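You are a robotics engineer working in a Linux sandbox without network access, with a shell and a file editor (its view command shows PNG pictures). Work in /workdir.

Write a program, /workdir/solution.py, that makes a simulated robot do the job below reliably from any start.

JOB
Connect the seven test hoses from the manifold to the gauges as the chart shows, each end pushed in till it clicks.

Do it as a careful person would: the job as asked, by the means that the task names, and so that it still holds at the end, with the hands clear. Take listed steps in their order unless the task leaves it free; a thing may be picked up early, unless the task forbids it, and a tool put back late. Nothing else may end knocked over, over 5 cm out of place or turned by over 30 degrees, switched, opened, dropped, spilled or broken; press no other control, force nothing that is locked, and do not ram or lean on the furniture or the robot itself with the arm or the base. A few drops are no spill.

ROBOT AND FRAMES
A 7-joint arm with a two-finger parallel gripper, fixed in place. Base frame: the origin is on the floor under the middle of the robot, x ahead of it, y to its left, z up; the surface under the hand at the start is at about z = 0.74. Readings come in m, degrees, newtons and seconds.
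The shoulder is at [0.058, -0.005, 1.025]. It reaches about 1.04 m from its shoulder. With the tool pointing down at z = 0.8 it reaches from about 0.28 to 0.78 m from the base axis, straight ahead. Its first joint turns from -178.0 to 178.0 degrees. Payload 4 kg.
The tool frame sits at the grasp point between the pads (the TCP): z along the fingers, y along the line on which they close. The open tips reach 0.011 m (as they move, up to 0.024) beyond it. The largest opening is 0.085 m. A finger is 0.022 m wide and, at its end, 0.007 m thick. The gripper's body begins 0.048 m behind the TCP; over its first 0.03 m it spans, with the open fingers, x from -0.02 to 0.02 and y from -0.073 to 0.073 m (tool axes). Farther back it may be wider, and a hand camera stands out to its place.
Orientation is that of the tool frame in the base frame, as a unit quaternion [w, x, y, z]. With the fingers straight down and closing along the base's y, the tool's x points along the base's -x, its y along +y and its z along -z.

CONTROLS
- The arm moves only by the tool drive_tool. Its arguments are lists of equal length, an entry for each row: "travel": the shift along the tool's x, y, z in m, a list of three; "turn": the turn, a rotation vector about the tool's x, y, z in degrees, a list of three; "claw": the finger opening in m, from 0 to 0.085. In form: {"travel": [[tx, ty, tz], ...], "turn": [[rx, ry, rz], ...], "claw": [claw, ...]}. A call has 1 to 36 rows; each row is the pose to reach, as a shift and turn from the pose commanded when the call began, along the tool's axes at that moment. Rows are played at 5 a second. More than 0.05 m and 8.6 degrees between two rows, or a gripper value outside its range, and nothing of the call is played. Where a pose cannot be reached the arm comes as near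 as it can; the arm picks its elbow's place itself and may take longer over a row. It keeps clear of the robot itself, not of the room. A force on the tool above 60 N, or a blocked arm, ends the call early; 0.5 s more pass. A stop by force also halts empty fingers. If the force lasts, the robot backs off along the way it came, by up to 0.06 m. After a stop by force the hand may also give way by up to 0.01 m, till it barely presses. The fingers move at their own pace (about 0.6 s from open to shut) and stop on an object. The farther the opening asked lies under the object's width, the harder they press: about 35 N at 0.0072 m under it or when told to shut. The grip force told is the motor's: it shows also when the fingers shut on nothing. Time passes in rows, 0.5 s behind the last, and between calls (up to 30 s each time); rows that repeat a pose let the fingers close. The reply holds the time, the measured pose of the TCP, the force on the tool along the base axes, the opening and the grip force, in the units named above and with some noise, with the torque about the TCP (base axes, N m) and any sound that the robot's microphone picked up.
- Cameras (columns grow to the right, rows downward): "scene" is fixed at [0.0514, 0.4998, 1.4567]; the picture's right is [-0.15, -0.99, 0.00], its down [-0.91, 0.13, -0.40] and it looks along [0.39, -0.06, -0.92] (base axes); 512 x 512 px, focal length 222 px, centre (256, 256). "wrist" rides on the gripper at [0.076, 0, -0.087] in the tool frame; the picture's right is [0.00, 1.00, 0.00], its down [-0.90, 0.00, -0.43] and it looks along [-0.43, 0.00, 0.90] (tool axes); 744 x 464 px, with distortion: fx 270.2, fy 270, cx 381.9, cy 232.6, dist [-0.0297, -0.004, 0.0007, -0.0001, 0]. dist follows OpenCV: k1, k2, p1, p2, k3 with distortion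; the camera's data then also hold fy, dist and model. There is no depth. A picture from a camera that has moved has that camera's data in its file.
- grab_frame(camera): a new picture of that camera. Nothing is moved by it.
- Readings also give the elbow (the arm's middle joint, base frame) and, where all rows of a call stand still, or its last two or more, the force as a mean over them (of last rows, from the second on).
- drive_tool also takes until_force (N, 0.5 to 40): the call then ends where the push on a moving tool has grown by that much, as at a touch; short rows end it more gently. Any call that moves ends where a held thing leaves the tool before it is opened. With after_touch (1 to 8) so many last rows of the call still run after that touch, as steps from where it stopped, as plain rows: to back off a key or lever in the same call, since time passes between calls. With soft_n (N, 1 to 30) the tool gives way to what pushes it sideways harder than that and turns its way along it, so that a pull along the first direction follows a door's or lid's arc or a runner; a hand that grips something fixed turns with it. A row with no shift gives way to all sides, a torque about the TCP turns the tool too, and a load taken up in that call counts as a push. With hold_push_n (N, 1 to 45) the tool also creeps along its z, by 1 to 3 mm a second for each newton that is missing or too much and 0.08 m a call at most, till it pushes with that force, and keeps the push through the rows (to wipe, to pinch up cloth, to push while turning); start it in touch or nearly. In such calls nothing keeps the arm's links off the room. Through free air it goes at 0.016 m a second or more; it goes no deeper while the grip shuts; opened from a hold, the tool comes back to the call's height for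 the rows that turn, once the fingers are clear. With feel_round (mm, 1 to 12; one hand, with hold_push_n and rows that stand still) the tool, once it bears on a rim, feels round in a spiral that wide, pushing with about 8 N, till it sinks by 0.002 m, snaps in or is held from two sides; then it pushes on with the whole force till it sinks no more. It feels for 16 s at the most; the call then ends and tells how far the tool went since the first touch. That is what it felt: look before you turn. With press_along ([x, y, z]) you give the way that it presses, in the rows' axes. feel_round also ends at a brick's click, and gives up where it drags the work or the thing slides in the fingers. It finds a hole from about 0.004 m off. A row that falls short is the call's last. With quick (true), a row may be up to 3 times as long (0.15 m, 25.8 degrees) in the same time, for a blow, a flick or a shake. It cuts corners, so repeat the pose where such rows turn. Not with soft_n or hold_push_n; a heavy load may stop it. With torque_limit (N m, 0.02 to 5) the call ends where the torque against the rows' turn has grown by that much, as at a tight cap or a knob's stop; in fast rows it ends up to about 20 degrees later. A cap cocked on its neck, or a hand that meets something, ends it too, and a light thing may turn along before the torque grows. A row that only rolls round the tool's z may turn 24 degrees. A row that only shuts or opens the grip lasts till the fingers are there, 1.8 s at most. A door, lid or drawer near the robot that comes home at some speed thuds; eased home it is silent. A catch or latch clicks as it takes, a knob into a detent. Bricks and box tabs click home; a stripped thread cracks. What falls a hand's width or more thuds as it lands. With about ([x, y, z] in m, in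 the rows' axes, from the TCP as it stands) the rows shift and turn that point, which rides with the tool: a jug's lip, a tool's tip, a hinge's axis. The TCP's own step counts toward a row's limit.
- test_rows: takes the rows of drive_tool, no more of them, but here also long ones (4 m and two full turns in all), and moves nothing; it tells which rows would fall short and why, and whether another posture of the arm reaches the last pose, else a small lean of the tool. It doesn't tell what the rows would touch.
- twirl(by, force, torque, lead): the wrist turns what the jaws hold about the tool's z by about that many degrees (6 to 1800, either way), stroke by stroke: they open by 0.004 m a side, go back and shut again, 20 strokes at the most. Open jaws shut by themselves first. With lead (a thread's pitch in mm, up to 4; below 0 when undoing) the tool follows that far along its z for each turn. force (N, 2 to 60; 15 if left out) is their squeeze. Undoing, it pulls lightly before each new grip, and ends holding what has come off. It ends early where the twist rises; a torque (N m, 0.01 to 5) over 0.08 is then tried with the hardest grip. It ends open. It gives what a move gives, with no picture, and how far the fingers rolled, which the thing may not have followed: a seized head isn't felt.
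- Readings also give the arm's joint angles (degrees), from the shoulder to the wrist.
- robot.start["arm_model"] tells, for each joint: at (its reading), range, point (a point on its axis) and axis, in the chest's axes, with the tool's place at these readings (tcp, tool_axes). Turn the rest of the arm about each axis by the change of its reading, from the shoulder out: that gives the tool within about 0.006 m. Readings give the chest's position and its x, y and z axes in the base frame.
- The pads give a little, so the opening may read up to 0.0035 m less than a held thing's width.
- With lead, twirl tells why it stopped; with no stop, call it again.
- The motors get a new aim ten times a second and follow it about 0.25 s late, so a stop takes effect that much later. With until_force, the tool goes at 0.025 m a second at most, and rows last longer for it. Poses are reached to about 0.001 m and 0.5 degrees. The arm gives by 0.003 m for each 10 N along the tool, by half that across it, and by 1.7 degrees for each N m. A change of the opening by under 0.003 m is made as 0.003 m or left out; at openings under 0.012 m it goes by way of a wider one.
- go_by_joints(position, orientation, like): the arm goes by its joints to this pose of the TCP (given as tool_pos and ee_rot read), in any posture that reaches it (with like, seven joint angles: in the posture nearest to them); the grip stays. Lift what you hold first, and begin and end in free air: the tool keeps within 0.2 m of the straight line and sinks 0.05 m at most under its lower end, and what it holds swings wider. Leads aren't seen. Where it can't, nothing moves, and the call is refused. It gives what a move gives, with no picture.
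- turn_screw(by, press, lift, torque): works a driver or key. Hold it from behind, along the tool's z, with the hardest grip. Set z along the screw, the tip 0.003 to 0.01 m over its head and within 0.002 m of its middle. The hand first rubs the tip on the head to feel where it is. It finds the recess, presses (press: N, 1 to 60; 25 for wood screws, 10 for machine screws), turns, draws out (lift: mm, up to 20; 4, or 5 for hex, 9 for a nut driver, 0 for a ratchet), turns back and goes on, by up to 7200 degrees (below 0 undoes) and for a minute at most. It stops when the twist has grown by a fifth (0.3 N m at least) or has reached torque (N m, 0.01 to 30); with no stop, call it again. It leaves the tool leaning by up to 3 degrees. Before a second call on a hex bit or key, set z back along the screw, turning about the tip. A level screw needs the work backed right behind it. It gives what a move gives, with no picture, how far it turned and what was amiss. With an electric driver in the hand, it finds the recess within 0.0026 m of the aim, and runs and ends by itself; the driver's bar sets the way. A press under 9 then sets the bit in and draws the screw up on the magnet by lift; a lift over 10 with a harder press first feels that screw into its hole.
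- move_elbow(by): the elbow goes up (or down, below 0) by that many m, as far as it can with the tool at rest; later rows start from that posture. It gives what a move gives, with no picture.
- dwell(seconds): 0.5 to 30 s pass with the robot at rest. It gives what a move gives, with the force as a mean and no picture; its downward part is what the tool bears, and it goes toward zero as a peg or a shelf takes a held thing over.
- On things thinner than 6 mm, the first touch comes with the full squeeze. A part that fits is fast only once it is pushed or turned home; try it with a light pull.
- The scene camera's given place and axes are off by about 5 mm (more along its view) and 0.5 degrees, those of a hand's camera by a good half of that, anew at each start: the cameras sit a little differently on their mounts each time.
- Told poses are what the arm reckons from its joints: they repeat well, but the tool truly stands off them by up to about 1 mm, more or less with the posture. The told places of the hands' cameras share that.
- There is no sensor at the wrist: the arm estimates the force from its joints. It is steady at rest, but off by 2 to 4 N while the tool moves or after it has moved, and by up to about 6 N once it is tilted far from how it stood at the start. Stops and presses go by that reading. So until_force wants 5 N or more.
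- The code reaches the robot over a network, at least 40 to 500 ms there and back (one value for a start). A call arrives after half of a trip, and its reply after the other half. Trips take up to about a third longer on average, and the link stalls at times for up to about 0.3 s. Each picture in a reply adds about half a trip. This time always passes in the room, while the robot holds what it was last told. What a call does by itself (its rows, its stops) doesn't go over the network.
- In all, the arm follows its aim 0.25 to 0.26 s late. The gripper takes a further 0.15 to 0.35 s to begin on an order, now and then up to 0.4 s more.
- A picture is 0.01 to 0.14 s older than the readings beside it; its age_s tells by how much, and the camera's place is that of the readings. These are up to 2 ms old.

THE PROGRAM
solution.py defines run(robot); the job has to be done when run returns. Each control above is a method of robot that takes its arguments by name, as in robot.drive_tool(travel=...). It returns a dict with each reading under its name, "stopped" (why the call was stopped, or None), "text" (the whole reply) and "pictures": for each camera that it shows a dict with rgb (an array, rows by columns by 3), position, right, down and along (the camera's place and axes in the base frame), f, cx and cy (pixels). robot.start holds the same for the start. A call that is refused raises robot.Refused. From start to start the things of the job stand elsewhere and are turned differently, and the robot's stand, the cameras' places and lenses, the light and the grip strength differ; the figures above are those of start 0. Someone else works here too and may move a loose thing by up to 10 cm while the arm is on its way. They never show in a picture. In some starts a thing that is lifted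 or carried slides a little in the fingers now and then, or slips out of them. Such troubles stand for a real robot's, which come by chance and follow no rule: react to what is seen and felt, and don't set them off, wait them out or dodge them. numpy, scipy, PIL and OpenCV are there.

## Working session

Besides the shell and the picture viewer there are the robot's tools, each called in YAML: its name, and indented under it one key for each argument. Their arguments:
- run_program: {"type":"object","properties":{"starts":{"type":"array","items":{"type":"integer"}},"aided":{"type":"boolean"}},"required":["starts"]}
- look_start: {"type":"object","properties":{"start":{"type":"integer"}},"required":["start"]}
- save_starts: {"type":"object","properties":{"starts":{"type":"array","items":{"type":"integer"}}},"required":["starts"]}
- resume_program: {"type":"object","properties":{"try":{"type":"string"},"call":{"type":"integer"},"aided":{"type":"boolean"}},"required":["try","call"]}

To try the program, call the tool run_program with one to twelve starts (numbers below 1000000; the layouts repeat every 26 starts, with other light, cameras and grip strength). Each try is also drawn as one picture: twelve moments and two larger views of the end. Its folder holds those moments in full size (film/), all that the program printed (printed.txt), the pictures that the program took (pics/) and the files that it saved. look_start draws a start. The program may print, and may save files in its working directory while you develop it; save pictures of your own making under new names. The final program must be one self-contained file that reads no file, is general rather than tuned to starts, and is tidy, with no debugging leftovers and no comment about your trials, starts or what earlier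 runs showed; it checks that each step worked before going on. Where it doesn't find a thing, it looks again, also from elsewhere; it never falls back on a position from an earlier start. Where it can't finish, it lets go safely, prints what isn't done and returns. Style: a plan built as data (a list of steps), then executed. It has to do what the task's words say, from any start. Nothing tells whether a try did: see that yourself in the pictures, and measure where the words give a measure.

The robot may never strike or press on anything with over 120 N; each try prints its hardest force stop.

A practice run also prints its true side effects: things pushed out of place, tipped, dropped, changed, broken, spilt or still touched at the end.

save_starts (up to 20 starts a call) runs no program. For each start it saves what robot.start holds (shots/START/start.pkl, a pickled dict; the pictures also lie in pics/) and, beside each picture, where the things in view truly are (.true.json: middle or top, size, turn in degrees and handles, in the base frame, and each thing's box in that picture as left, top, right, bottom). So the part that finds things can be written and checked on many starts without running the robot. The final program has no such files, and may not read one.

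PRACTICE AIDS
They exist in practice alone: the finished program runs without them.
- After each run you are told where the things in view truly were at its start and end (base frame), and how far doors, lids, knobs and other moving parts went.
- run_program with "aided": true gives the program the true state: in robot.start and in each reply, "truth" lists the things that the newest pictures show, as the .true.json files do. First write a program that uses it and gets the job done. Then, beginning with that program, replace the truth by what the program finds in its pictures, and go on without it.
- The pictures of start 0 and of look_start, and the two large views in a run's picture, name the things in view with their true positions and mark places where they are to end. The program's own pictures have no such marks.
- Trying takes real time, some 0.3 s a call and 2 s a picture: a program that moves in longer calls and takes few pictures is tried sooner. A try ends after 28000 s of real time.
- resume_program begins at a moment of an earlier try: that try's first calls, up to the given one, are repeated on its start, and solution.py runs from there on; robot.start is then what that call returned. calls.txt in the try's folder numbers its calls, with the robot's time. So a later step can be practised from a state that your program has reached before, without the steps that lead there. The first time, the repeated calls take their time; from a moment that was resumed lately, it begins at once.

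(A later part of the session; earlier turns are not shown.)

```bash
cd /workdir && cat src/d_bench.py src/e1_hose.py
```

```text
# ---------------------------------------------------------------- the bench

class Bench:
    """Where the manifold and the gauge box stand."""

    def __init__(self, x, y, yaw):
        self.origin = np.array([x, y, TABLE])
        self.yaw = yaw
        self.ey = heading(yaw)
        self.ex = np.cross(self.ey, UP)
        self.axes = np.stack([self.ex, self.ey, UP], 1)
        self.ports = self.world([[(i - 3) * PORT_PITCH, row, PORT_HEIGHT] for row in (0, GAUGE_ROW) for i in range(7)])

    def world(self, points):
        return self.origin + np.asarray(points) @ self.axes.T

    def local(self, points):
        return (points - self.origin) @ self.axes

    def surface(self, points):
        """The height of the table or fixture under points."""
        x, y, _ = np.moveaxis(self.local(points), -1, 0)
        manifold = PORT_HEIGHT * (abs(y + 0.002) < 0.027)
        gauges = np.interp(y, [0.1, 0.162, 0.235, 0.255], [PORT_HEIGHT, PORT_HEIGHT, 0.095, 0.095], 0, 0)
        return TABLE + (abs(x) < 0.162) * (manifold + gauges)


def spot_gauge_box(picture):
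    """The bench pose that best explains the blue in a picture, and its score (0 to 1)."""
    red, green, blue = np.moveaxis(picture.rgb + 8, 2, 0)
    blueness = np.clip(((blue - red) / (blue + red) - 0.08) / 0.12, 0, 1) * (blue > green)
    unseen = np.ones_like(blueness)
    xs = np.arange(-3, 4) * PORT_PITCH
    groups = [(1.0, [(1.1 * x, y, z) for x in xs for y, z in ((0.15, 0.042), (0.167, 0.047), (0.245, 0.095))]),
              (-0.5, [(x, 0.195, 0.08) for x in xs]),
              (-0.8, [(x, 0, 0.042) for x in xs] + [(x, 0.29, 0.095) for x in xs[::2]]
               + [(x, y, 0.02) for x in (-0.195, 0.195) for y in (0.11, 0.15, 0.2)])]
    bearing, radius, skew = combinations(
        np.radians(np.arange(-130, 130, 1.0)), np.arange(0.33, 0.8, 0.01), np.radians(np.arange(-40, 41, 4.0)))
    origin, ey = heading(bearing) * radius[:, None] + TABLE * UP, heading(bearing + skew)
    ex = np.cross(ey, UP)
    score = np.zeros(len(origin))
    for weight, points in groups:
        for x, y, z in points:
            uv = picture.project(origin + x * ex + y * ey + z * UP)
            score += weight / len(points) * (sample(blueness, uv) + 0.5 * (weight < 0) * (1 - sample(unseen, uv)))
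    best = score.argmax()
    return Bench(*origin[best, :2], bearing[best] + skew[best]), score[best]


def hole_map(picture, points, step):
    """How much each point of a grid looks like a dark port in its bright nut."""
    light = np.log(sample(picture.rgb[..., :2].sum(2), picture.project(points)) + 30)
    n = int(0.008 / step)
    radius = np.hypot(*np.mgrid[-n:n + 1, -n:n + 1]) * step
    hole, rim, nut = (np.clip((r - radius) / step + 0.5, 0, 1) for r in (0.0042, 0.0048, 0.007))
    kernel = (nut - rim) / (nut - rim).sum() - hole / hole.sum()
    return cv2.filter2D(light, -1, kernel.astype(np.float32))


def match_ports(picture, rough):
    """The bench pose near a rough one at which the fourteen ports match best, and its score."""
    step, middle = 0.001, np.array([0, GAUGE_ROW / 2, PORT_HEIGHT])
    grid = lattice(rough.world(middle), rough.ex, rough.ey, 0.22, 0.15, step)
    holes = cv2.GaussianBlur(np.clip(hole_map(picture, grid, step), 0, 0.6), (0, 0), 1.5)
    shifts = lattice(np.zeros(2), *np.eye(2), 0.05, 0.05, 0.002).reshape(-1, 2)
    best = (-1,)
    for skew in np.arange(-14, 14.1, 0.75):
        pattern = ((rough.local(rough.ports) - middle) @ turn(UP, skew).T)[:, :2]
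        for scale in (0.975, 1.0, 1.025):
            score = sample(holes, (scale * pattern + shifts[:, None] + [0.22, 0.15]) / step).mean(1)
            best = max(best, (score.max(), skew, *shifts[score.argmax()]))
    score, skew, x, y = best
    origin = rough.world(middle + [x, y, 0] - turn(UP, skew) @ middle)
    return Bench(*origin[:2], rough.yaw + np.radians(skew)), score


def spot_port(picture, port, reach):
    """The pixel of the empty port within reach of where it is expected, or None."""
    step, rim = 0.0004, 20
    grid = lattice(port, *np.eye(3)[:2], reach + rim * step, reach + rim * step, step)
    if not picture.shows(picture.project(grid[::4, ::4])).all():
        return None
    holes, grid = hole_map(picture, grid, step)[rim:-rim, rim:-rim], grid[rim:-rim, rim:-rim]
    if holes[1:-1, 1:-1].max() < max(holes.max(), 0.4):
        return None
    weight = np.maximum(holes - 0.85 * holes.max(), 0)[..., None]
    return picture.project((weight * grid).sum((0, 1)) / weight.sum())


def calibrate(pictures, rough):
    """The bench pose and the hand camera's mounting error that fit the ports seen in all pictures."""
    def misfit(values):
        ports = Bench(*values[:3]).ports
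        for picture in pictures:
            picture.remount(values[3:])
        errors = [picture.project(ports[k]) - uv for picture, k, uv in sightings]
        return np.concatenate(errors + [values[3:] * [60, 60, 30, 50, 50, 50]])

    def slopes(values):
        return np.stack([misfit(values + d) - misfit(values - d) for d in 1e-4 * np.eye(9)], 1) / 2e-4

    values = np.r_[rough.origin[:2], rough.yaw, np.zeros(6)]
    for reach in (0.009, 0.004):
        sightings = [(picture, k, spot_port(picture, port, reach))
                     for picture in pictures for k, port in enumerate(Bench(*values[:3]).ports)]
        sightings = [sighting for sighting in sightings if sighting[2] is not None]
        if len(sightings) < 30:
            raise Setback("too few ports were seen")
        values = optimize.least_squares(misfit, values, slopes, loss="cauchy", f_scale=0.5).x
        error = np.median(abs(misfit(values)))
    if error > 0.5:
        raise Setback("the ports that were seen do not fit together")
    return Bench(*values[:3]), values[3:]


# ---------------------------------------------------------------- hoses and plugs

LOOSE_CUES = {"hex outline": 0.2, "hex ridges": 0.1, "hex end": 0.1, "hex blots": -0.2, "nose": 0.1, "tip": 0.05,
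              "ferrule": 0.1, "hose edges": 0.1, "collar edge": 0.05, "hose": 0.25, "collar": 0.1, "collar ends": 0.15,
              "tinted ferrule": -0.12, "tinted hex": -0.08}
HELD_CUES = {"hex ridges": 0.25, "hex end": 0.15, "hex back": 0.1, "hex blots": -0.25, "nose": 0.25, "tip": 0.1,
             "ferrule": 0.1, "ferrule end": 0.08, "hose edges": 0.05, "collar sides": 0.07}


def across(way, upward=UP):
    """Two unit vectors square to a direction: one sideways, one upward."""
    first = unit(np.cross(upward + [1e-4, 2e-4, 0], way))
    return first, np.cross(way, first)


def hose_match(pictures, colour, points, ways):
    """How well the pictures show a hose of this colour running through points, from 0 to 1."""
    total, weight = 0.0, 0.0
    for picture in pictures:
        side = 0.005 * unit(np.cross(ways, points - picture.position))
        uv = picture.project(np.stack([points, points + side, points - side]))
        middle, left, right = sample(picture.tint(colour), uv)
        seen = picture.shows(uv[0])
        total = total + seen * np.sqrt(np.clip(middle - 0.8 * np.maximum(left, right), 0, 1) + 0.01)
        weight = weight + seen
    return ((total + 0.15) / (weight + 0.6)) ** 2


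def trace_hose(pictures, colour, start, way, ceiling, length=HOSE_LENGTH, step=0.006, beam=300):
    """Follow a hose in space from one ferrule. Gives its points and how well each was seen."""
    bends = np.radians([0] + [9] * 6 + [19] * 6 + [31] * 6)[:, None]
    around = np.radians([0] + [*range(0, 360, 60), *range(30, 360, 60), *range(0, 360, 60)])[:, None]
    paths, seen, ways, gain = start[None, None], np.ones((1, 1)), way[None], np.zeros(1)
    for _ in range(round(length / step)):
        first, second = (axis[:, None] for axis in across(ways))
        ways = np.cos(bends) * ways[:, None] + np.sin(bends) * (np.cos(around) * first + np.sin(around) * second)
        points = paths[:, -1, None] + step * ways
        match = hose_match(pictures, colour, points, ways)
        height = points[..., 2] - TABLE
        astray = 100 * np.maximum(0.002 - height, 0) + 8 * np.maximum(height - ceiling, 0)
        gain = (gain[:, None] + 0.7 * np.tanh(match / 0.4) - 0.9 * bends[:, 0] ** 2 - astray).ravel()
        points, ways, match = points.reshape(-1, 3), ways.reshape(-1, 3), match.ravel()
        order = np.argsort(-gain)[:8 * beam]
        cells = np.round(np.c_[points[order] / 0.0025, ways[order] / 0.3]) @ 307.0 ** np.arange(6)
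        keep = order[np.sort(np.unique(cells, return_index=True)[1])[:beam]]
        parents = keep // len(bends)
        paths = np.concatenate([paths[parents], points[keep, None]], 1)
        seen, ways, gain = np.c_[seen[parents], match[keep]], ways[keep], gain[keep]
    return paths[0], seen[0]


def plug_cues(picture, colour, centre, way, roll, weights, upward=UP):
    """For plug poses, how well one picture shows their outline and colours, and what its word is worth.

    At a roll of zero, a flat of the hexagon faces upward.
    """
    sight = centre - picture.position
    side = unit(np.cross(way, sight))
    front = np.cross(way, side)
    axes = np.stack([way, side, front], 1) / 1000
    pixel = np.linalg.norm(sight, axis=1)[:, None, None] / picture.focal[0]
    first, second = across(way, upward)
    twist = (roll + np.arctan2(dot(front, first), dot(front, second)) + np.pi / 6) % (np.pi / 3) - np.pi / 6
    twist = np.degrees(twist)[:, None]

    def surface(along, radius, angle):
        """Points on the plug: mm along it, mm from its axis, degrees from the side that faces the camera."""
        local = np.broadcast_arrays(along, radius * np.sin(np.radians(angle)), radius * np.cos(np.radians(angle)))
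        return centre[:, None] + np.stack(local, -1) @ axes

    def contrast(one, other):
        uv = picture.project(np.stack([one, other]))
        one, other = sample(picture.tones(), uv)
        seen = picture.shows(uv).all(0)
        jump = np.linalg.norm(((one - other) * seen[..., None]).sum(1), axis=1) / np.maximum(seen.sum(1), 1)
        return np.where(seen.any(1), jump / (jump + 0.2), 0.4)

    def edge(points, normal):
        return contrast(points + pixel * normal[:, None], points - pixel * normal[:, None])

    def sides(along, radius, angles=(-90, 90)):
        return np.mean([edge(surface(np.array(along), radius, angle), side) for angle in angles], 0)

    def tint(along, radius, angle):
        uv = picture.project(surface(np.array(along), np.array(radius), np.array(angle)))
        return np.where(picture.shows(uv), np.minimum(sample(picture.tint(colour), uv), 1), 0.4).mean(1)

    def face(along, angles):
        """Points on the hexagon's flats."""
        angles = np.array(angles)
        return surface(along, 7.5 / np.cos(np.radians((angles + 30) % 60 - 30)), twist + angles)

    stub, hexagon = [-27.5, -30, -33], [-6, -1, 5, 10]
    cues = {
        "hex outline": lambda: sides(hexagon, 8.66, (twist - 90, twist + 90)),
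        "hex ridges": lambda: (sides([-6, -3, 0], 8.66, (twist - 30, twist + 30))
                               + sides([4, 7, 10], 8.66, (twist - 30, twist + 30))) / 2,
        "hex end": lambda: np.mean([edge(face(12.2, [a - 12, a + 12]), way) for a in (-60, 0, 60)], 0),
        "hex back": lambda: np.mean([edge(face(-8.2, [a - 12, a + 12]), way) for a in (-60, 0, 60)], 0),
        "hex blots": lambda: np.mean([contrast(face(a, [b]), face(a + 5, [-b])) for a in (-6, -1, 5) for b in (-15, 15)], 0),
        "nose": lambda: sides([17, 19, 21, 23], 3.5),
        "tip": lambda: edge(surface(25, 2.6, np.array([-40, 0, 40])), way),
        "ferrule": lambda: sides([-23, -20, -17], 4.4),
        "ferrule end": lambda: edge(surface(-24.6, 4.4, np.array([-50, -25, 0, 25, 50])), way),
        "hose edges": lambda: sides(stub, 2.3),
        "collar edge": lambda: edge(face(-8.5, [-55, -28, 0, 28, 55]), way),
        "collar sides": lambda: sides([-11.7, -10.3], 6),
        "hose": lambda: tint(stub, 0, 0) - 0.8 * np.maximum(tint(stub, 6, -90), tint(stub, 6, 90)),
        "collar": lambda: tint(-11, 6, [-30, 0, 30]),
        "collar ends": lambda: np.minimum(tint(-11, 6, [-55, -70]), tint(-11, 6, [55, 70])),
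        "tinted ferrule": lambda: tint([-22.5, -22.5, -20, -20], 4.4, [-15, 15, -30, 30]),
        "tinted hex": lambda: tint([-5, -5, -5, 3], 7.5, [-40, 0, 40, 0]),
    }
    in_view = picture.shows(picture.project(surface(np.arange(-30, 30, 10), 0, 0))).mean(1)
    score = sum(weight * cues[name]() for name, weight in weights.items())
    return score, in_view ** 2 / np.maximum(pixel[:, 0, 0], 0.0007)


def plug_match(pictures, colour, centre, way, roll, weights=LOOSE_CUES):
    """How well plug poses explain the pictures: about 0.7 for a plug, under 0.45 for anything else."""
    total, weight = 0.0, 250.0
    for picture in pictures:
        if picture.shows(picture.project(centre)).any():
            score, worth = plug_cues(picture, colour, centre, way, roll, weights)
            total, weight = total + worth * score, weight + worth
    return total / weight + np.zeros(len(centre))


def climb(score, spread, rounds, count):
    """The values that score best, found by sampling around the best so far."""
    random = np.random.default_rng(0)
    mean, cover = np.zeros(len(spread)), np.diag(np.square(spread))
    for _ in range(rounds):
        tries = random.multivariate_normal(mean, cover, count)
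        scores = score(tries)
        best = tries[np.argsort(-scores)[:count // 8]]
        cover = 0.75 * (best - mean).T @ (best - mean) / len(best) + 0.15 * cover
        mean = best.mean(0)
    return mean, float(scores.max())


def varied(plug, changes, upward=UP):
    """Centres and directions of a plug shifted along, beside and above itself and turned sideways and upward."""
    axes = np.stack([plug.way, *across(plug.way, upward)])
    return plug.centre + changes[..., :3] @ axes, unit(plug.way + changes[..., 3:5] @ axes[1:])


def fit_plug(pictures, colour, guess, spread=1.0, count=160):
    """Refine the pose of a loose plug."""
    def score(changes):
        centres, ways = varied(guess, changes)
        lowest = centres[:, 2] + np.minimum(0.013 * ways[:, 2] - 0.006, 0.025 * ways[:, 2] - 0.002)
        return plug_match(pictures, colour, centres, ways, changes[:, 5]) - 30 * np.maximum(TABLE - lowest, 0)

    change, best = climb(score, np.r_[spread * np.array([0.003, 0.0015, 0.0015, 0.14, 0.14]), 0.5], 9, count)
    return Plug(*varied(guess, change), best)


def fit_held(pictures, guess, pivot):
    """Refine the pose (tool frame) of a plug in the fingers, which grip it at a point along its axis."""
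    spread = np.array([0.003, 0.0005, 0.001, 0.07, 0.1, 0.25])
    gripped = guess._replace(centre=(guess.centre + pivot * guess.way) * [1, 0, 1])

    def plugs(changes):
        points, ways = varied(gripped, changes, np.array([1.0, 0, 0]))
        return Plug(points - pivot * ways, ways, 0)

    def score(changes):
        total = -0.004 * np.square(changes / spread).sum(1)
        for picture in pictures:
            centres, ways, _ = in_base(plugs(changes), picture.tool)
            total += plug_cues(picture, None, centres, ways, changes[:, 5], HELD_CUES, picture.tool.R[:, 0])[0] / len(pictures)
        return total

    change, best = climb(score, spread, 14, 1200)
    return plugs(change)._replace(score=best)


def best_plugs(pictures, colour, centres, ways, count):
    """The best few distinct plugs among many guesses, each refined."""
    score = plug_match(pictures, colour, centres, ways, 0.0)
    plugs = []
    while len(plugs) < count and score.max() > 0:
        k = score.argmax()
        plugs.append(fit_plug(pictures, colour, Plug(centres[k], ways[k], 0)))
        score[(np.linalg.norm(centres - centres[k], axis=1) < 0.012) & (ways @ ways[k] > 0.7)] = 0
    return sorted(plugs, key=lambda plug: -plug.score)


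def follow_hose(pictures, colour, plug, ceiling):
    """The hose that leaves a known plug, with the plug at its other end."""
    points, seen = trace_hose(pictures, colour, plug.centre - 0.025 * plug.way, -plug.way, ceiling)
    random = np.random.default_rng(0)
    ends = random.integers(len(points) - 9, len(points), 900)
    ways = unit(unit(points[ends] - points[ends - 2]) + random.normal(0, 0.2, (900, 3)))
    centres = points[ends] + ways * random.uniform(0.022, 0.04, (900, 1)) + random.normal(0, 0.001, (900, 3))
    return Hose(points, seen, [plug] + best_plugs(pictures, colour, centres, ways, 2)[:1])


def rating(hose):
    """How sure a found hose is: about 3 for a true one."""
    return 2 * hose.seen.mean() + sum(plug.score for plug in hose.plugs) if hose else 0.0


def find_plugs(pictures, colour, bench):
    """The likeliest plugs of this colour that lie anywhere on the bench."""
    grid = lattice(bench.world([0, 0.05, 0]), bench.ex, bench.ey, 0.6, 0.33, 0.0025).reshape(-1, 3)
    grid[:, 2] = bench.surface(grid)
    grid = np.vstack([grid + height * UP for height in (0.005, 0.012, 0.02)])
    tint, seen = np.zeros((2, len(grid)))
    for picture in pictures:
        uv = picture.project(grid)
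        tint, seen = tint + sample(picture.tint(colour) * picture.clear, uv), seen + picture.shows(uv)
    grid = grid[(tint > 0.35 * (0.5 + seen)) & (seen > 1)]
    ways = heading(np.radians(np.arange(0, 360, 15.0)))
    points, ways = np.repeat(grid, len(ways), 0), np.tile(ways, (len(grid), 1))
    ways = unit(ways - over(points[:, 2] - bench.surface(points), 0.007)[:, None] / 0.04 * UP)
    for back in (0, 0.007, 0.014):
        if len(points):
            keep = hose_match(pictures, colour, points - back * ways, ways) > 0.25
            points, ways = points[keep], ways[keep]
    plugs = best_plugs(pictures, colour, points + 0.028 * ways + 0.001 * UP, ways, 5) if len(points) else []
    return [plug for plug in plugs if plug.score > 0.42]


def find_hose(pictures, colour, bench, ceiling=0.012):
    """A loose hose of this colour anywhere on the bench, or None."""
    hoses = [follow_hose(pictures, colour, plug, ceiling) for plug in find_plugs(pictures, colour, bench)[:3]]
    return max(hoses, key=rating, default=None)
```

```bash
cd /workdir && cat src/e2_grasp.py src/f_room.py src/g_motion.py src/h_finder.py
```

```text
# ---------------------------------------------------------------- grasps

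Grasp = namedtuple("Grasp", "tilt roll depth claw flip")
READY = 0.03
HEXAGON = -0.004
FINGERTIP = 0.0244


def grasp_pose(plug, grasp):
    """The tool pose that takes a plug by its hexagon, leaning back over the hose. Either may be arrays.

    The depth tells how far the fingers' lowest corner reaches past the plug's axis.
    """
    tilt, roll, depth, _, flip = (np.asarray(value, float)[..., None] for value in grasp)
    side, up = across(plug.way)
    normal = np.cos(roll) * up + np.sin(roll) * side
    axes = frame(np.sin(tilt) * plug.way - np.cos(tilt) * normal, flip * (np.cos(tilt) * plug.way + np.sin(tilt) * normal))
    end = plug.centre + (0.010 - 0.011 * np.cos(tilt)) * plug.way + (0.011 * abs(np.sin(tilt)) - depth) * normal
    return Pose(end - FINGERTIP * axes[..., 2], axes)


def in_tool(plug, tool):
    return Plug(tool.R.T @ (plug.centre - tool.p), tool.R.T @ plug.way, plug.score)


def in_base(held, tool):
    return Plug(tool.p + (tool.R @ held.centre[..., None])[..., 0], (tool.R @ held.way[..., None])[..., 0], held.score)


def tip_of(plug):
    return plug.centre + 0.025 * plug.way


def holding(held, tip, way, lean):
    """The tool pose that puts a held plug's tip at a place, pointing one way, with the hand on the side of lean."""
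    axes = frame(way, lean) @ frame(held.way, -UP).T
    return Pose(tip - axes @ tip_of(held), axes)


def pushing_grip():
    """A plug in the tool frame when the fingers are shut on its ferrule, their corners behind the hexagon."""
    way = np.array([np.sin(np.radians(40)), 0, np.cos(np.radians(40))])
    return Plug(np.array([0.011, 0, FINGERTIP]) + 0.012 * way, way, 1.0)


# ---------------------------------------------------------------- clearance

FINGER = [(x, y, z, 0) for x in (-11, 0, 11) for y in (0, 7) for z in (24, 14)] + [
    (x * side, y, z, radius) for side in (-1, 1)
    for x, y, z, radius in ((4, 7, 2, 8), (4, 7, -13, 8), (6, 20, -28, 12), (6, 8, -40, 13), (6, 34, -55, 14))]
BODY = [(0, -25, -70, 22), (0, 0, -70, 22), (0, 25, -70, 22), (85, -10, -95, 22), (85, 10, -95, 22),
        (55, 0, -100, 18), (55, -25, -150, 27), (55, 25, -150, 27), (-42, 0, -98, 25)] + [
    (0, 0, z, 46) for z in range(-115, -340, -40)]


def hand_balls(opening):
    """Centres (tool frame) and radii of balls that make up the hand."""
    fingers = [(x, side * (y + 500 * opening), z, radius) for x, y, z, radius in FINGER for side in (-1, 1)]
    balls = np.array(fingers + BODY) / 1000
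    return balls[:, :3], balls[:, 3]


def outside(*beyond):
    """Signed distance from a box, given how far points lie beyond it along each axis."""
    beyond = np.stack(np.broadcast_arrays(*beyond))
    return np.linalg.norm(np.maximum(beyond, 0), axis=0) + np.minimum(beyond.max(0), 0)


def hose_gap(points, hoses):
    """Distance from hoses and their loose plugs."""
    gap = np.full(points.shape[:-1], 0.1)
    plugs = [plug.centre + along * plug.way for hose in hoses for plug in hose.plugs
             for along in (-0.017, -0.007, 0.002, 0.009, 0.018)]
    for cloud, radius in (([point for hose in hoses for point in hose.points], 0.0025), (plugs, 0.008)):
        if cloud:
            gap = np.minimum(gap, spatial.cKDTree(cloud).query(points, distance_upper_bound=0.11)[0] - radius)
    return gap


def without(hose, handle):
    """A hose less the plug or stretch that is to be taken."""
    along = (hose.points - handle.centre) @ handle.way
    beside = np.linalg.norm(hose.points - handle.centre - along[:, None] * handle.way, axis=1)
    return Hose(hose.points[(abs(along) > 0.045) | (beside > 0.004 + 0.25 * abs(along))], None,
                [plug for plug in hose.plugs if np.linalg.norm(plug.centre - handle.centre) > 0.008])


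def guessed(points):
    """A hose that is believed to run through points, but has not been seen there."""
    return Hose(points, np.zeros(len(points)), [])


def arch(ferrule, other):
    return guessed(curve(ferrule, 0.17 * UP, other, 0.17 * UP))


def trailing(ferrule, end):
    return guessed(curve(ferrule, 0.13 * UP, end, 0.3 * (ferrule - end)))


def outline(hose):
    """The points of a hose and its plugs, and how well each showed."""
    plugs = [plug.centre + along * plug.way for plug in hose.plugs for along in np.arange(-0.018, 0.025, 0.006)]
    return np.vstack([hose.points, *plugs]), np.r_[hose.seen, np.full(len(plugs), 0.5)]


def crossings(upper, lower):
    """How many more times one hose passes over another than under it."""
    (a, a_seen), (b, b_seen) = outline(upper), outline(lower)
    apart = np.linalg.norm((a[:, None] - b)[..., :2], axis=-1)
    places, count = ndimage.label(apart < 0.0075, np.ones((3, 3)))
    total = 0
    for i, j in ndimage.minimum_position(apart, places, range(1, count + 1)):
        if apart[i, j] < 0.0043:
            here, there = slice(max(i - 1, 0), i + 2), slice(max(j - 1, 0), j + 2)
            total += np.sign(125 * (a[here, 2].mean() - b[there, 2].mean()) + a_seen[here].min() - b_seen[there].min())
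    return total


class Room:
    """What is known to be on the bench, and how far the hand stays from it."""

    def __init__(self, bench):
        self.bench = bench
        self.hoses = {}
        self.seated = {}

    def anchors(self, colour):
        return [port for port, owner in self.seated.items() if owner == colour]

    def seated_plug(self, port):
        return Plug(self.bench.ports[port] + 0.013 * UP, -UP, 1.0)

    def ferrule(self, port):
        return self.bench.ports[port] + 0.038 * UP

    def others(self, colour):
        return [hose for name, hose in self.hoses.items() if name != colour]

    def hindering(self, colour):
        """The loose hoses that lie on this one, or where it is to go."""
        route = np.linspace(*self.bench.ports[ENDS[colour]], 20)
        own = self.hoses.get(colour)
        return [name for name, hose in self.hoses.items() if name != colour and not self.anchors(name)
                and (own and hose.plugs and crossings(hose, own) > 0
                     or np.linalg.norm((outline(hose)[0][:, None] - route)[..., :2], axis=-1).min() < 0.035)]

    def solid_gap(self, points):
        """Distance from the table, the fixtures, the seated plugs and the space left to the chart."""
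        x, y, z = np.moveaxis(self.bench.local(points), -1, 0)
        ends = abs(x) - 0.162
        gaps = [z, outside(ends, abs(y + 0.002) - 0.027, z - PORT_HEIGHT),
                outside(ends, abs(y - 0.1775) - 0.0775, z - PORT_HEIGHT),
                np.maximum(outside(ends, abs(y - 0.2085) - 0.0465, z - 0.105),
                           0.81 * (z - PORT_HEIGHT) - 0.59 * (y - 0.162) - 0.012),
                outside(ends - 0.023, np.minimum(abs(y + 0.002), abs(y - 0.178)) - 0.012, z - 0.01),
                outside(abs(x) - 0.42, 0.89 * (0.27 + 0.5 * over(z, 0.08) - y), z - 0.36)]
        for u, v, _ in self.bench.local(self.bench.ports[list(self.seated)]):
            away = np.hypot(x - u, y - v)
            gaps += [outside(away - 0.0087, z - 0.064), outside(away - 0.0045, z - 0.08)]
        return np.min(gaps, 0)

    def gaps(self, poses, opening, hoses):
        """For tool poses, the hand's least distance from solids, and that of its fingers and its body from hoses."""
        centres, radii = hand_balls(opening)
        points = poses.p[:, None] + centres @ poses.R.transpose(0, 2, 1)
        soft, fingers = hose_gap(points, hoses) - radii, centres[:, 2] > 0
        return (self.solid_gap(points) - radii).min(1), soft[:, fingers].min(1), soft[:, ~fingers].min(1)


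# ---------------------------------------------------------------- moving about the bench

def tilted(facing, tilt, roll=0.0):
    """Tool axes with x toward facing, the fingers tipped that way by tilt and sideways by roll (radians)."""
    tilt, roll = np.asarray(tilt)[..., None], np.asarray(roll)[..., None]
    down = np.sin(roll) * np.cross(UP, facing) - np.cos(roll) * UP
    return frame(np.sin(tilt) * facing + np.cos(tilt) * down, facing)


class Mover:
    """Chooses poses and ways for the hand that the arm can reach and that are clear of the room."""

    def __init__(self, arm):
        self.arm, self.room = arm, None
        self.random = np.random.default_rng(0)
        arm.move(claw=READY)
        self.sight = arm.look()

    def postures(self, poses):
        """Postures for tool poses, with a cost that is infinite out of reach and high near a limit."""
        q, reached = self.arm.joints.solve(poses.p, poses.R)
        _, _, swivel, elbow, twist, wrist, roll = abs(np.degrees(q)).T
        strain = (over(30, wrist) + over(wrist, 103) + over(30, elbow) + over(elbow, 130) + over(roll, 160)
                  + over(swivel, 15) / 5 + over(twist, 130)) / 15
        return q, np.where(reached, strain, np.inf)

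    def inward(self, place):
        return unit((self.arm.joints.points[0] - place) * [1, 1, 0])

    def travel(self, goal):
        """Go to a pose by the joints, by way of raised poses where the direct way is not clear."""
        arm = self.arm
        ends = [shifted(pose, rise * UP + over(rise, 0.1) * self.inward(pose.p) * (self.reach(pose) > 0.62))
                for pose in (arm.pose, goal) for rise in (0.0, 0.06, 0.13, 0.22)]
        q, strain = self.postures(stacked(ends))
        q[0], strain[0] = arm.posture, 0
        routes = [list(dict.fromkeys([0, out, 4 + back, 4])) for out in range(4) for back in range(4)]
        best = (-np.inf, None)
        for route in sorted(routes, key=lambda stops: (len(stops), sum(k % 4 for k in stops))):
            if np.isfinite(strain[route]).all():
                path = np.vstack([np.linspace(q[a], q[b], 25) for a, b in zip(route, route[1:])])
                solid, *soft = self.room.gaps(Pose(*arm.joints.forward(path)[:2]), arm.opening, self.room.others(None))
                soft = np.min(soft, 0)
                margin = min(solid.min() - min(0.03, 0.8 * solid[0], 0.8 * solid[-1]),
                             0.1 * (soft.min() - min(0.025, soft[0] - 0.003, soft[-1] - 0.003)), 0)
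                best = max(best, (margin, route), key=lambda option: option[0])
                if margin == 0:
                    break
        if best[0] < -0.005:
            raise Setback("there is no clear way to a pose")
        for k in best[1][1:]:
            arm.swing(ends[k], q[k])

    def reach(self, poses):
        """How far the wrist is from the shoulder."""
        return np.linalg.norm(poses.p - 0.31 * poses.R[..., 2] - self.arm.joints.points[1], axis=-1)

    def view(self, spot, region, facing=None, leeway=0.03, count=500):
        """Take a picture of a region's points with the hand camera as near as can be to a spot."""
        arm, random = self.arm, self.random
        facing = arm.pose.R[:, 0] if facing is None else facing
        veer = random.normal(0, 1, count) * random.choice([0.1, 0.5, 1.5], count)
        axes = tilted(heading(np.arctan2(facing[1], facing[0]) + veer), random.uniform(-0.35, 0.7, count),
                      random.normal(0, 0.25, count))
        inward = self.inward(spot)
        beyond = over(np.linalg.norm(spot - arm.joints.points[0]), 0.72)
        stray = random.normal(0, leeway, (count, 3)) + random.exponential(leeway, (count, 1)) * (inward + UP / 2)
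        stray = 2 * random.random((count, 1)) ** 2 * stray + random.uniform(0, 1.5 * beyond, (count, 1)) * inward
        poses = Pose(spot + stray - axes @ arm.eye.p, axes)
        local = (region - poses.p[:, None]) @ axes
        uv = self.sight.project(self.sight.tool.p + local @ self.sight.tool.R.T)
        hidden = 1 - np.mean([self.sight.shows(uv + [0, down]) for down in (-20, 0, 20)], (0, 2))
        solid, *soft = self.room.gaps(poses, READY, self.room.others(None))
        cost = (8 * hidden + np.linalg.norm(stray, axis=1) / leeway / 2 + abs(veer) + 2 * (1 + axes[:, 2, 2])
                + np.linalg.norm(uv.mean(1) - self.sight.centre + [0, 90], axis=1) / 300)
        cost[(solid < 0.025) | (np.min(soft, 0) < 0.025) | (self.reach(poses) > 0.72)] = np.inf
        order = np.argsort(cost)[:200]
        q, strain = self.postures(pick_out(poses, order))
        cost = cost[order] + strain + 0.3 * abs(q - arm.posture).max(1)
        for k in np.argsort(cost)[:4]:
            if np.isfinite(cost[k]):
                try:
                    self.travel(pick_out(poses, order[k]))
                    return arm.look()
                except Setback:
                    continue
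        return None

    def views(self, spots, region, facing=None):
        """Pictures from those of the spots that can be reached."""
        pictures = [self.view(spot, region, facing) for spot in spots]
        return [picture for picture in pictures if picture]


# ---------------------------------------------------------------- looking for things

SURE = 2.15


def trimmed(hose):
    """A hose less the plugs that are in doubt."""
    return hose._replace(plugs=[plug for plug in hose.plugs if plug.score > 0.5])


def end_rating(hose, ferrule):
    """How sure the free plug of a hose that leaves a seated ferrule is: about 1.2 for a true one."""
    joined = np.linalg.norm(hose.points[:6] - ferrule, axis=1).min() < 0.035
    return sum(plug.score + 0.5 * hose.seen[-22:].mean() + 0.1 * joined for plug in hose.plugs)


class Finder:
    """Keeps the room up to date by looking at it."""

    def __init__(self, mover):
        self.arm, self.mover = mover.arm, mover

    @property
    def room(self):
        return self.mover.room

    @property
    def bench(self):
        return self.room.bench

    def find_bench(self):
        """Find the ports, and from them how the hand camera sits on its mount."""
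        arm, mover = self.arm, self.mover
        mover.room = Room(spot_gauge_box(arm.look("scene"))[0])
        overview = mover.view(self.bench.world([0, 0.08, 0.38]), self.bench.ports, self.bench.ey)
        bench, score = match_ports(overview, self.bench) if overview else (None, 0)
        if score < 0.25:
            raise Setback("the ports are not where the gauge box seemed to be")
        mover.room = Room(bench)
        spots = (((-0.1, 0.05, 0.24), (-0.7, 0.7)), ((0, 0.11, 0.22), (0, 1)), ((0.1, 0.05, 0.24), (0.7, 0.7)),
                 ((0, -0.05, 0.26), (0, 1)))
        pictures = [mover.view(bench.world(spot), bench.ports, bench.axes[:, :2] @ facing) for spot, facing in spots]
        bench, arm.mount = calibrate([overview, *filter(None, pictures)], bench)
        mover.room = Room(bench)
        table = lattice(bench.world([0, 0.05, 0]), bench.ex, bench.ey, 0.4, 0.1, 0.005)
        uv = overview.project(table[abs(bench.local(table)[..., 0]) > 0.2])
        grey = np.median(sample(overview.rgb, uv[overview.shows(uv)]), 0)
        arm.balance = arm.balance * grey.mean() / grey

    def survey(self, colours):
        """Look over the whole bench for these loose hoses."""
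        bench, found = self.bench, {}
        for side in (-1, 1):
            pictures = []
            for x, y in ((0.3, -0.13), (0.18, -0.04), (0.32, 0.04), (0.18, 0.11), (0.3, 0.19))[::side]:
                strip = lattice(bench.world([side * 0.26, y, 0]), bench.ex, bench.ey, 0.16, 0.08, 0.04)
                pictures += self.mover.views([bench.world([side * x, y, 0.27])], strip.reshape(-1, 3), bench.ey)
            for colour in colours:
                hose = find_hose(pictures, colour, bench)
                if rating(hose) > max(rating(found.get(colour)), 1.9):
                    found[colour] = hose
        self.room.hoses.update({colour: trimmed(hose) for colour, hose in found.items()})
        return found

    def refresh(self, pictures, spared):
        """Find again those loose hoses that the pictures no longer show where they were."""
        for colour, hose in list(self.room.hoses.items()):
            if colour != spared and not self.room.anchors(colour):
                seen = np.sum([picture.shows(picture.project(hose.points)) for picture in pictures], 0) > 1
                match = hose_match(pictures, colour, hose.points, unit(np.gradient(hose.points, axis=0)))
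                if seen.sum() > 15 and (match[seen] < 0.2).mean() > 0.35:
                    hose = find_hose(pictures, colour, self.bench)
                    if rating(hose) > SURE:
                        self.room.hoses[colour] = trimmed(hose)

    def look_around(self, middle, region, facing, height, radius, count):
        """Pictures of a region from spots on a ring above its middle."""
        angles = np.arctan2(facing[1], facing[0]) + np.pi / 2 + np.arange(count) * 2 * np.pi / count
        return self.mover.views([*(middle * [1, 1, 0] + (TABLE + height) * UP + radius * heading(angles))], region, facing)

    def locate_loose(self, colour):
        """Find a loose hose where it was last known, else anywhere. Gives the pictures that show it."""
        room, bench = self.room, self.bench
        for height, sure, ceiling in ((0.2, SURE, 0.012), (0.3, SURE, 0.08), (None, None, None), (0.22, 1.75, 0.08)):
            hose = room.hoses.get(colour)
            if height is None:
                self.survey([colour])
            elif hose:
                tips = [tip_of(plug) for plug in hose.plugs]
                middle = np.mean([*tips, hose.points.mean(0)], 0)
                facing = unit(sum(plug.way for plug in hose.plugs) + 0.7 * bench.ey)
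                region = np.vstack([hose.points[::8], *tips * 3])
                if not tips:
                    height, region = height + 0.05, np.vstack([region + 0.06 * heading(k * np.pi / 2) for k in range(4)])
                pictures = self.look_around(middle, region, facing, height, 0.4 * height, 2 if height < 0.27 else 3)
                hose = find_hose(pictures, colour, bench, ceiling)
                if rating(hose) > 1.75:
                    room.hoses[colour] = trimmed(hose)
                if rating(hose) > sure:
                    self.refresh(pictures, colour)
                    return pictures
        raise Setback(f"the {colour} hose was not found")

    def free_ends(self, pictures, colour, port):
        """The ways in which a hose may run from its seated end: as traced from there, and from each plug in sight."""
        hose = follow_hose(pictures, colour, self.room.seated_plug(port), 0.3)
        hoses = [hose._replace(plugs=hose.plugs[1:])]
        for plug in find_plugs(pictures, colour, self.bench)[:2]:
            if np.linalg.norm(plug.centre - self.bench.ports[port]) < 0.39:
                points, seen = trace_hose(pictures, colour, plug.centre - 0.025 * plug.way, -plug.way, 0.3)
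                hoses.append(Hose(points[::-1], seen[::-1], [plug]))
        return hoses

    def locate_free_end(self, colour, port):
        """Follow a hose from its seated end to its other plug. Gives the pictures that show it."""
        bench, room, top = self.bench, self.room, self.bench.ports[port]
        end = room.hoses[colour].points[-1]
        away = unit((end - top) * [1, 1, 0])
        side = np.cross(UP, away)
        region = np.array([end + along * away + beside * side for along in (-0.08, 0, 0.08) for beside in (-0.07, 0.07)]
                          + [top, top + 0.12 * UP, (top + end) / 2 + 0.1 * UP])
        level = (TABLE - end[2]) * UP + end
        pictures = self.mover.views([level - 0.03 * away + 0.26 * UP + 0.09 * k * side for k in (-1, 1)], region, bench.ey)
        for attempt in range(4):
            hoses = self.free_ends(pictures, colour, port)
            hose = max(hoses, key=partial(end_rating, ferrule=room.ferrule(port)))
            if end_rating(hose, room.ferrule(port)) > 0.87 and trimmed(hose).plugs:
                break
            rooted = hoses[0].seen[:25].mean() > 0.35
            hose = hoses[0]._replace(plugs=[])
            if attempt == 3 and not rooted:
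                raise Setback(f"the free end of the {colour} hose was not found")
            if attempt < 3:
                middle = hose.points[-3] if rooted else top + 0.14 * heading(attempt * 2.1 + bench.yaw)
                region = lattice(middle, bench.ex, bench.ey, 0.08, 0.08, 0.08).reshape(-1, 3)
                height = 0.22 + 0.04 * attempt if rooted else 0.36
                pictures = pictures[-4:] + self.look_around(middle, region, heading(bench.yaw + attempt), height, 0.09, 2)
        room.hoses[colour] = hose
        self.refresh(pictures, colour)
        return pictures

    def locate(self, colour):
        ports = self.room.anchors(colour)
        return self.locate_free_end(colour, ports[0]) if ports else self.locate_loose(colour)
```

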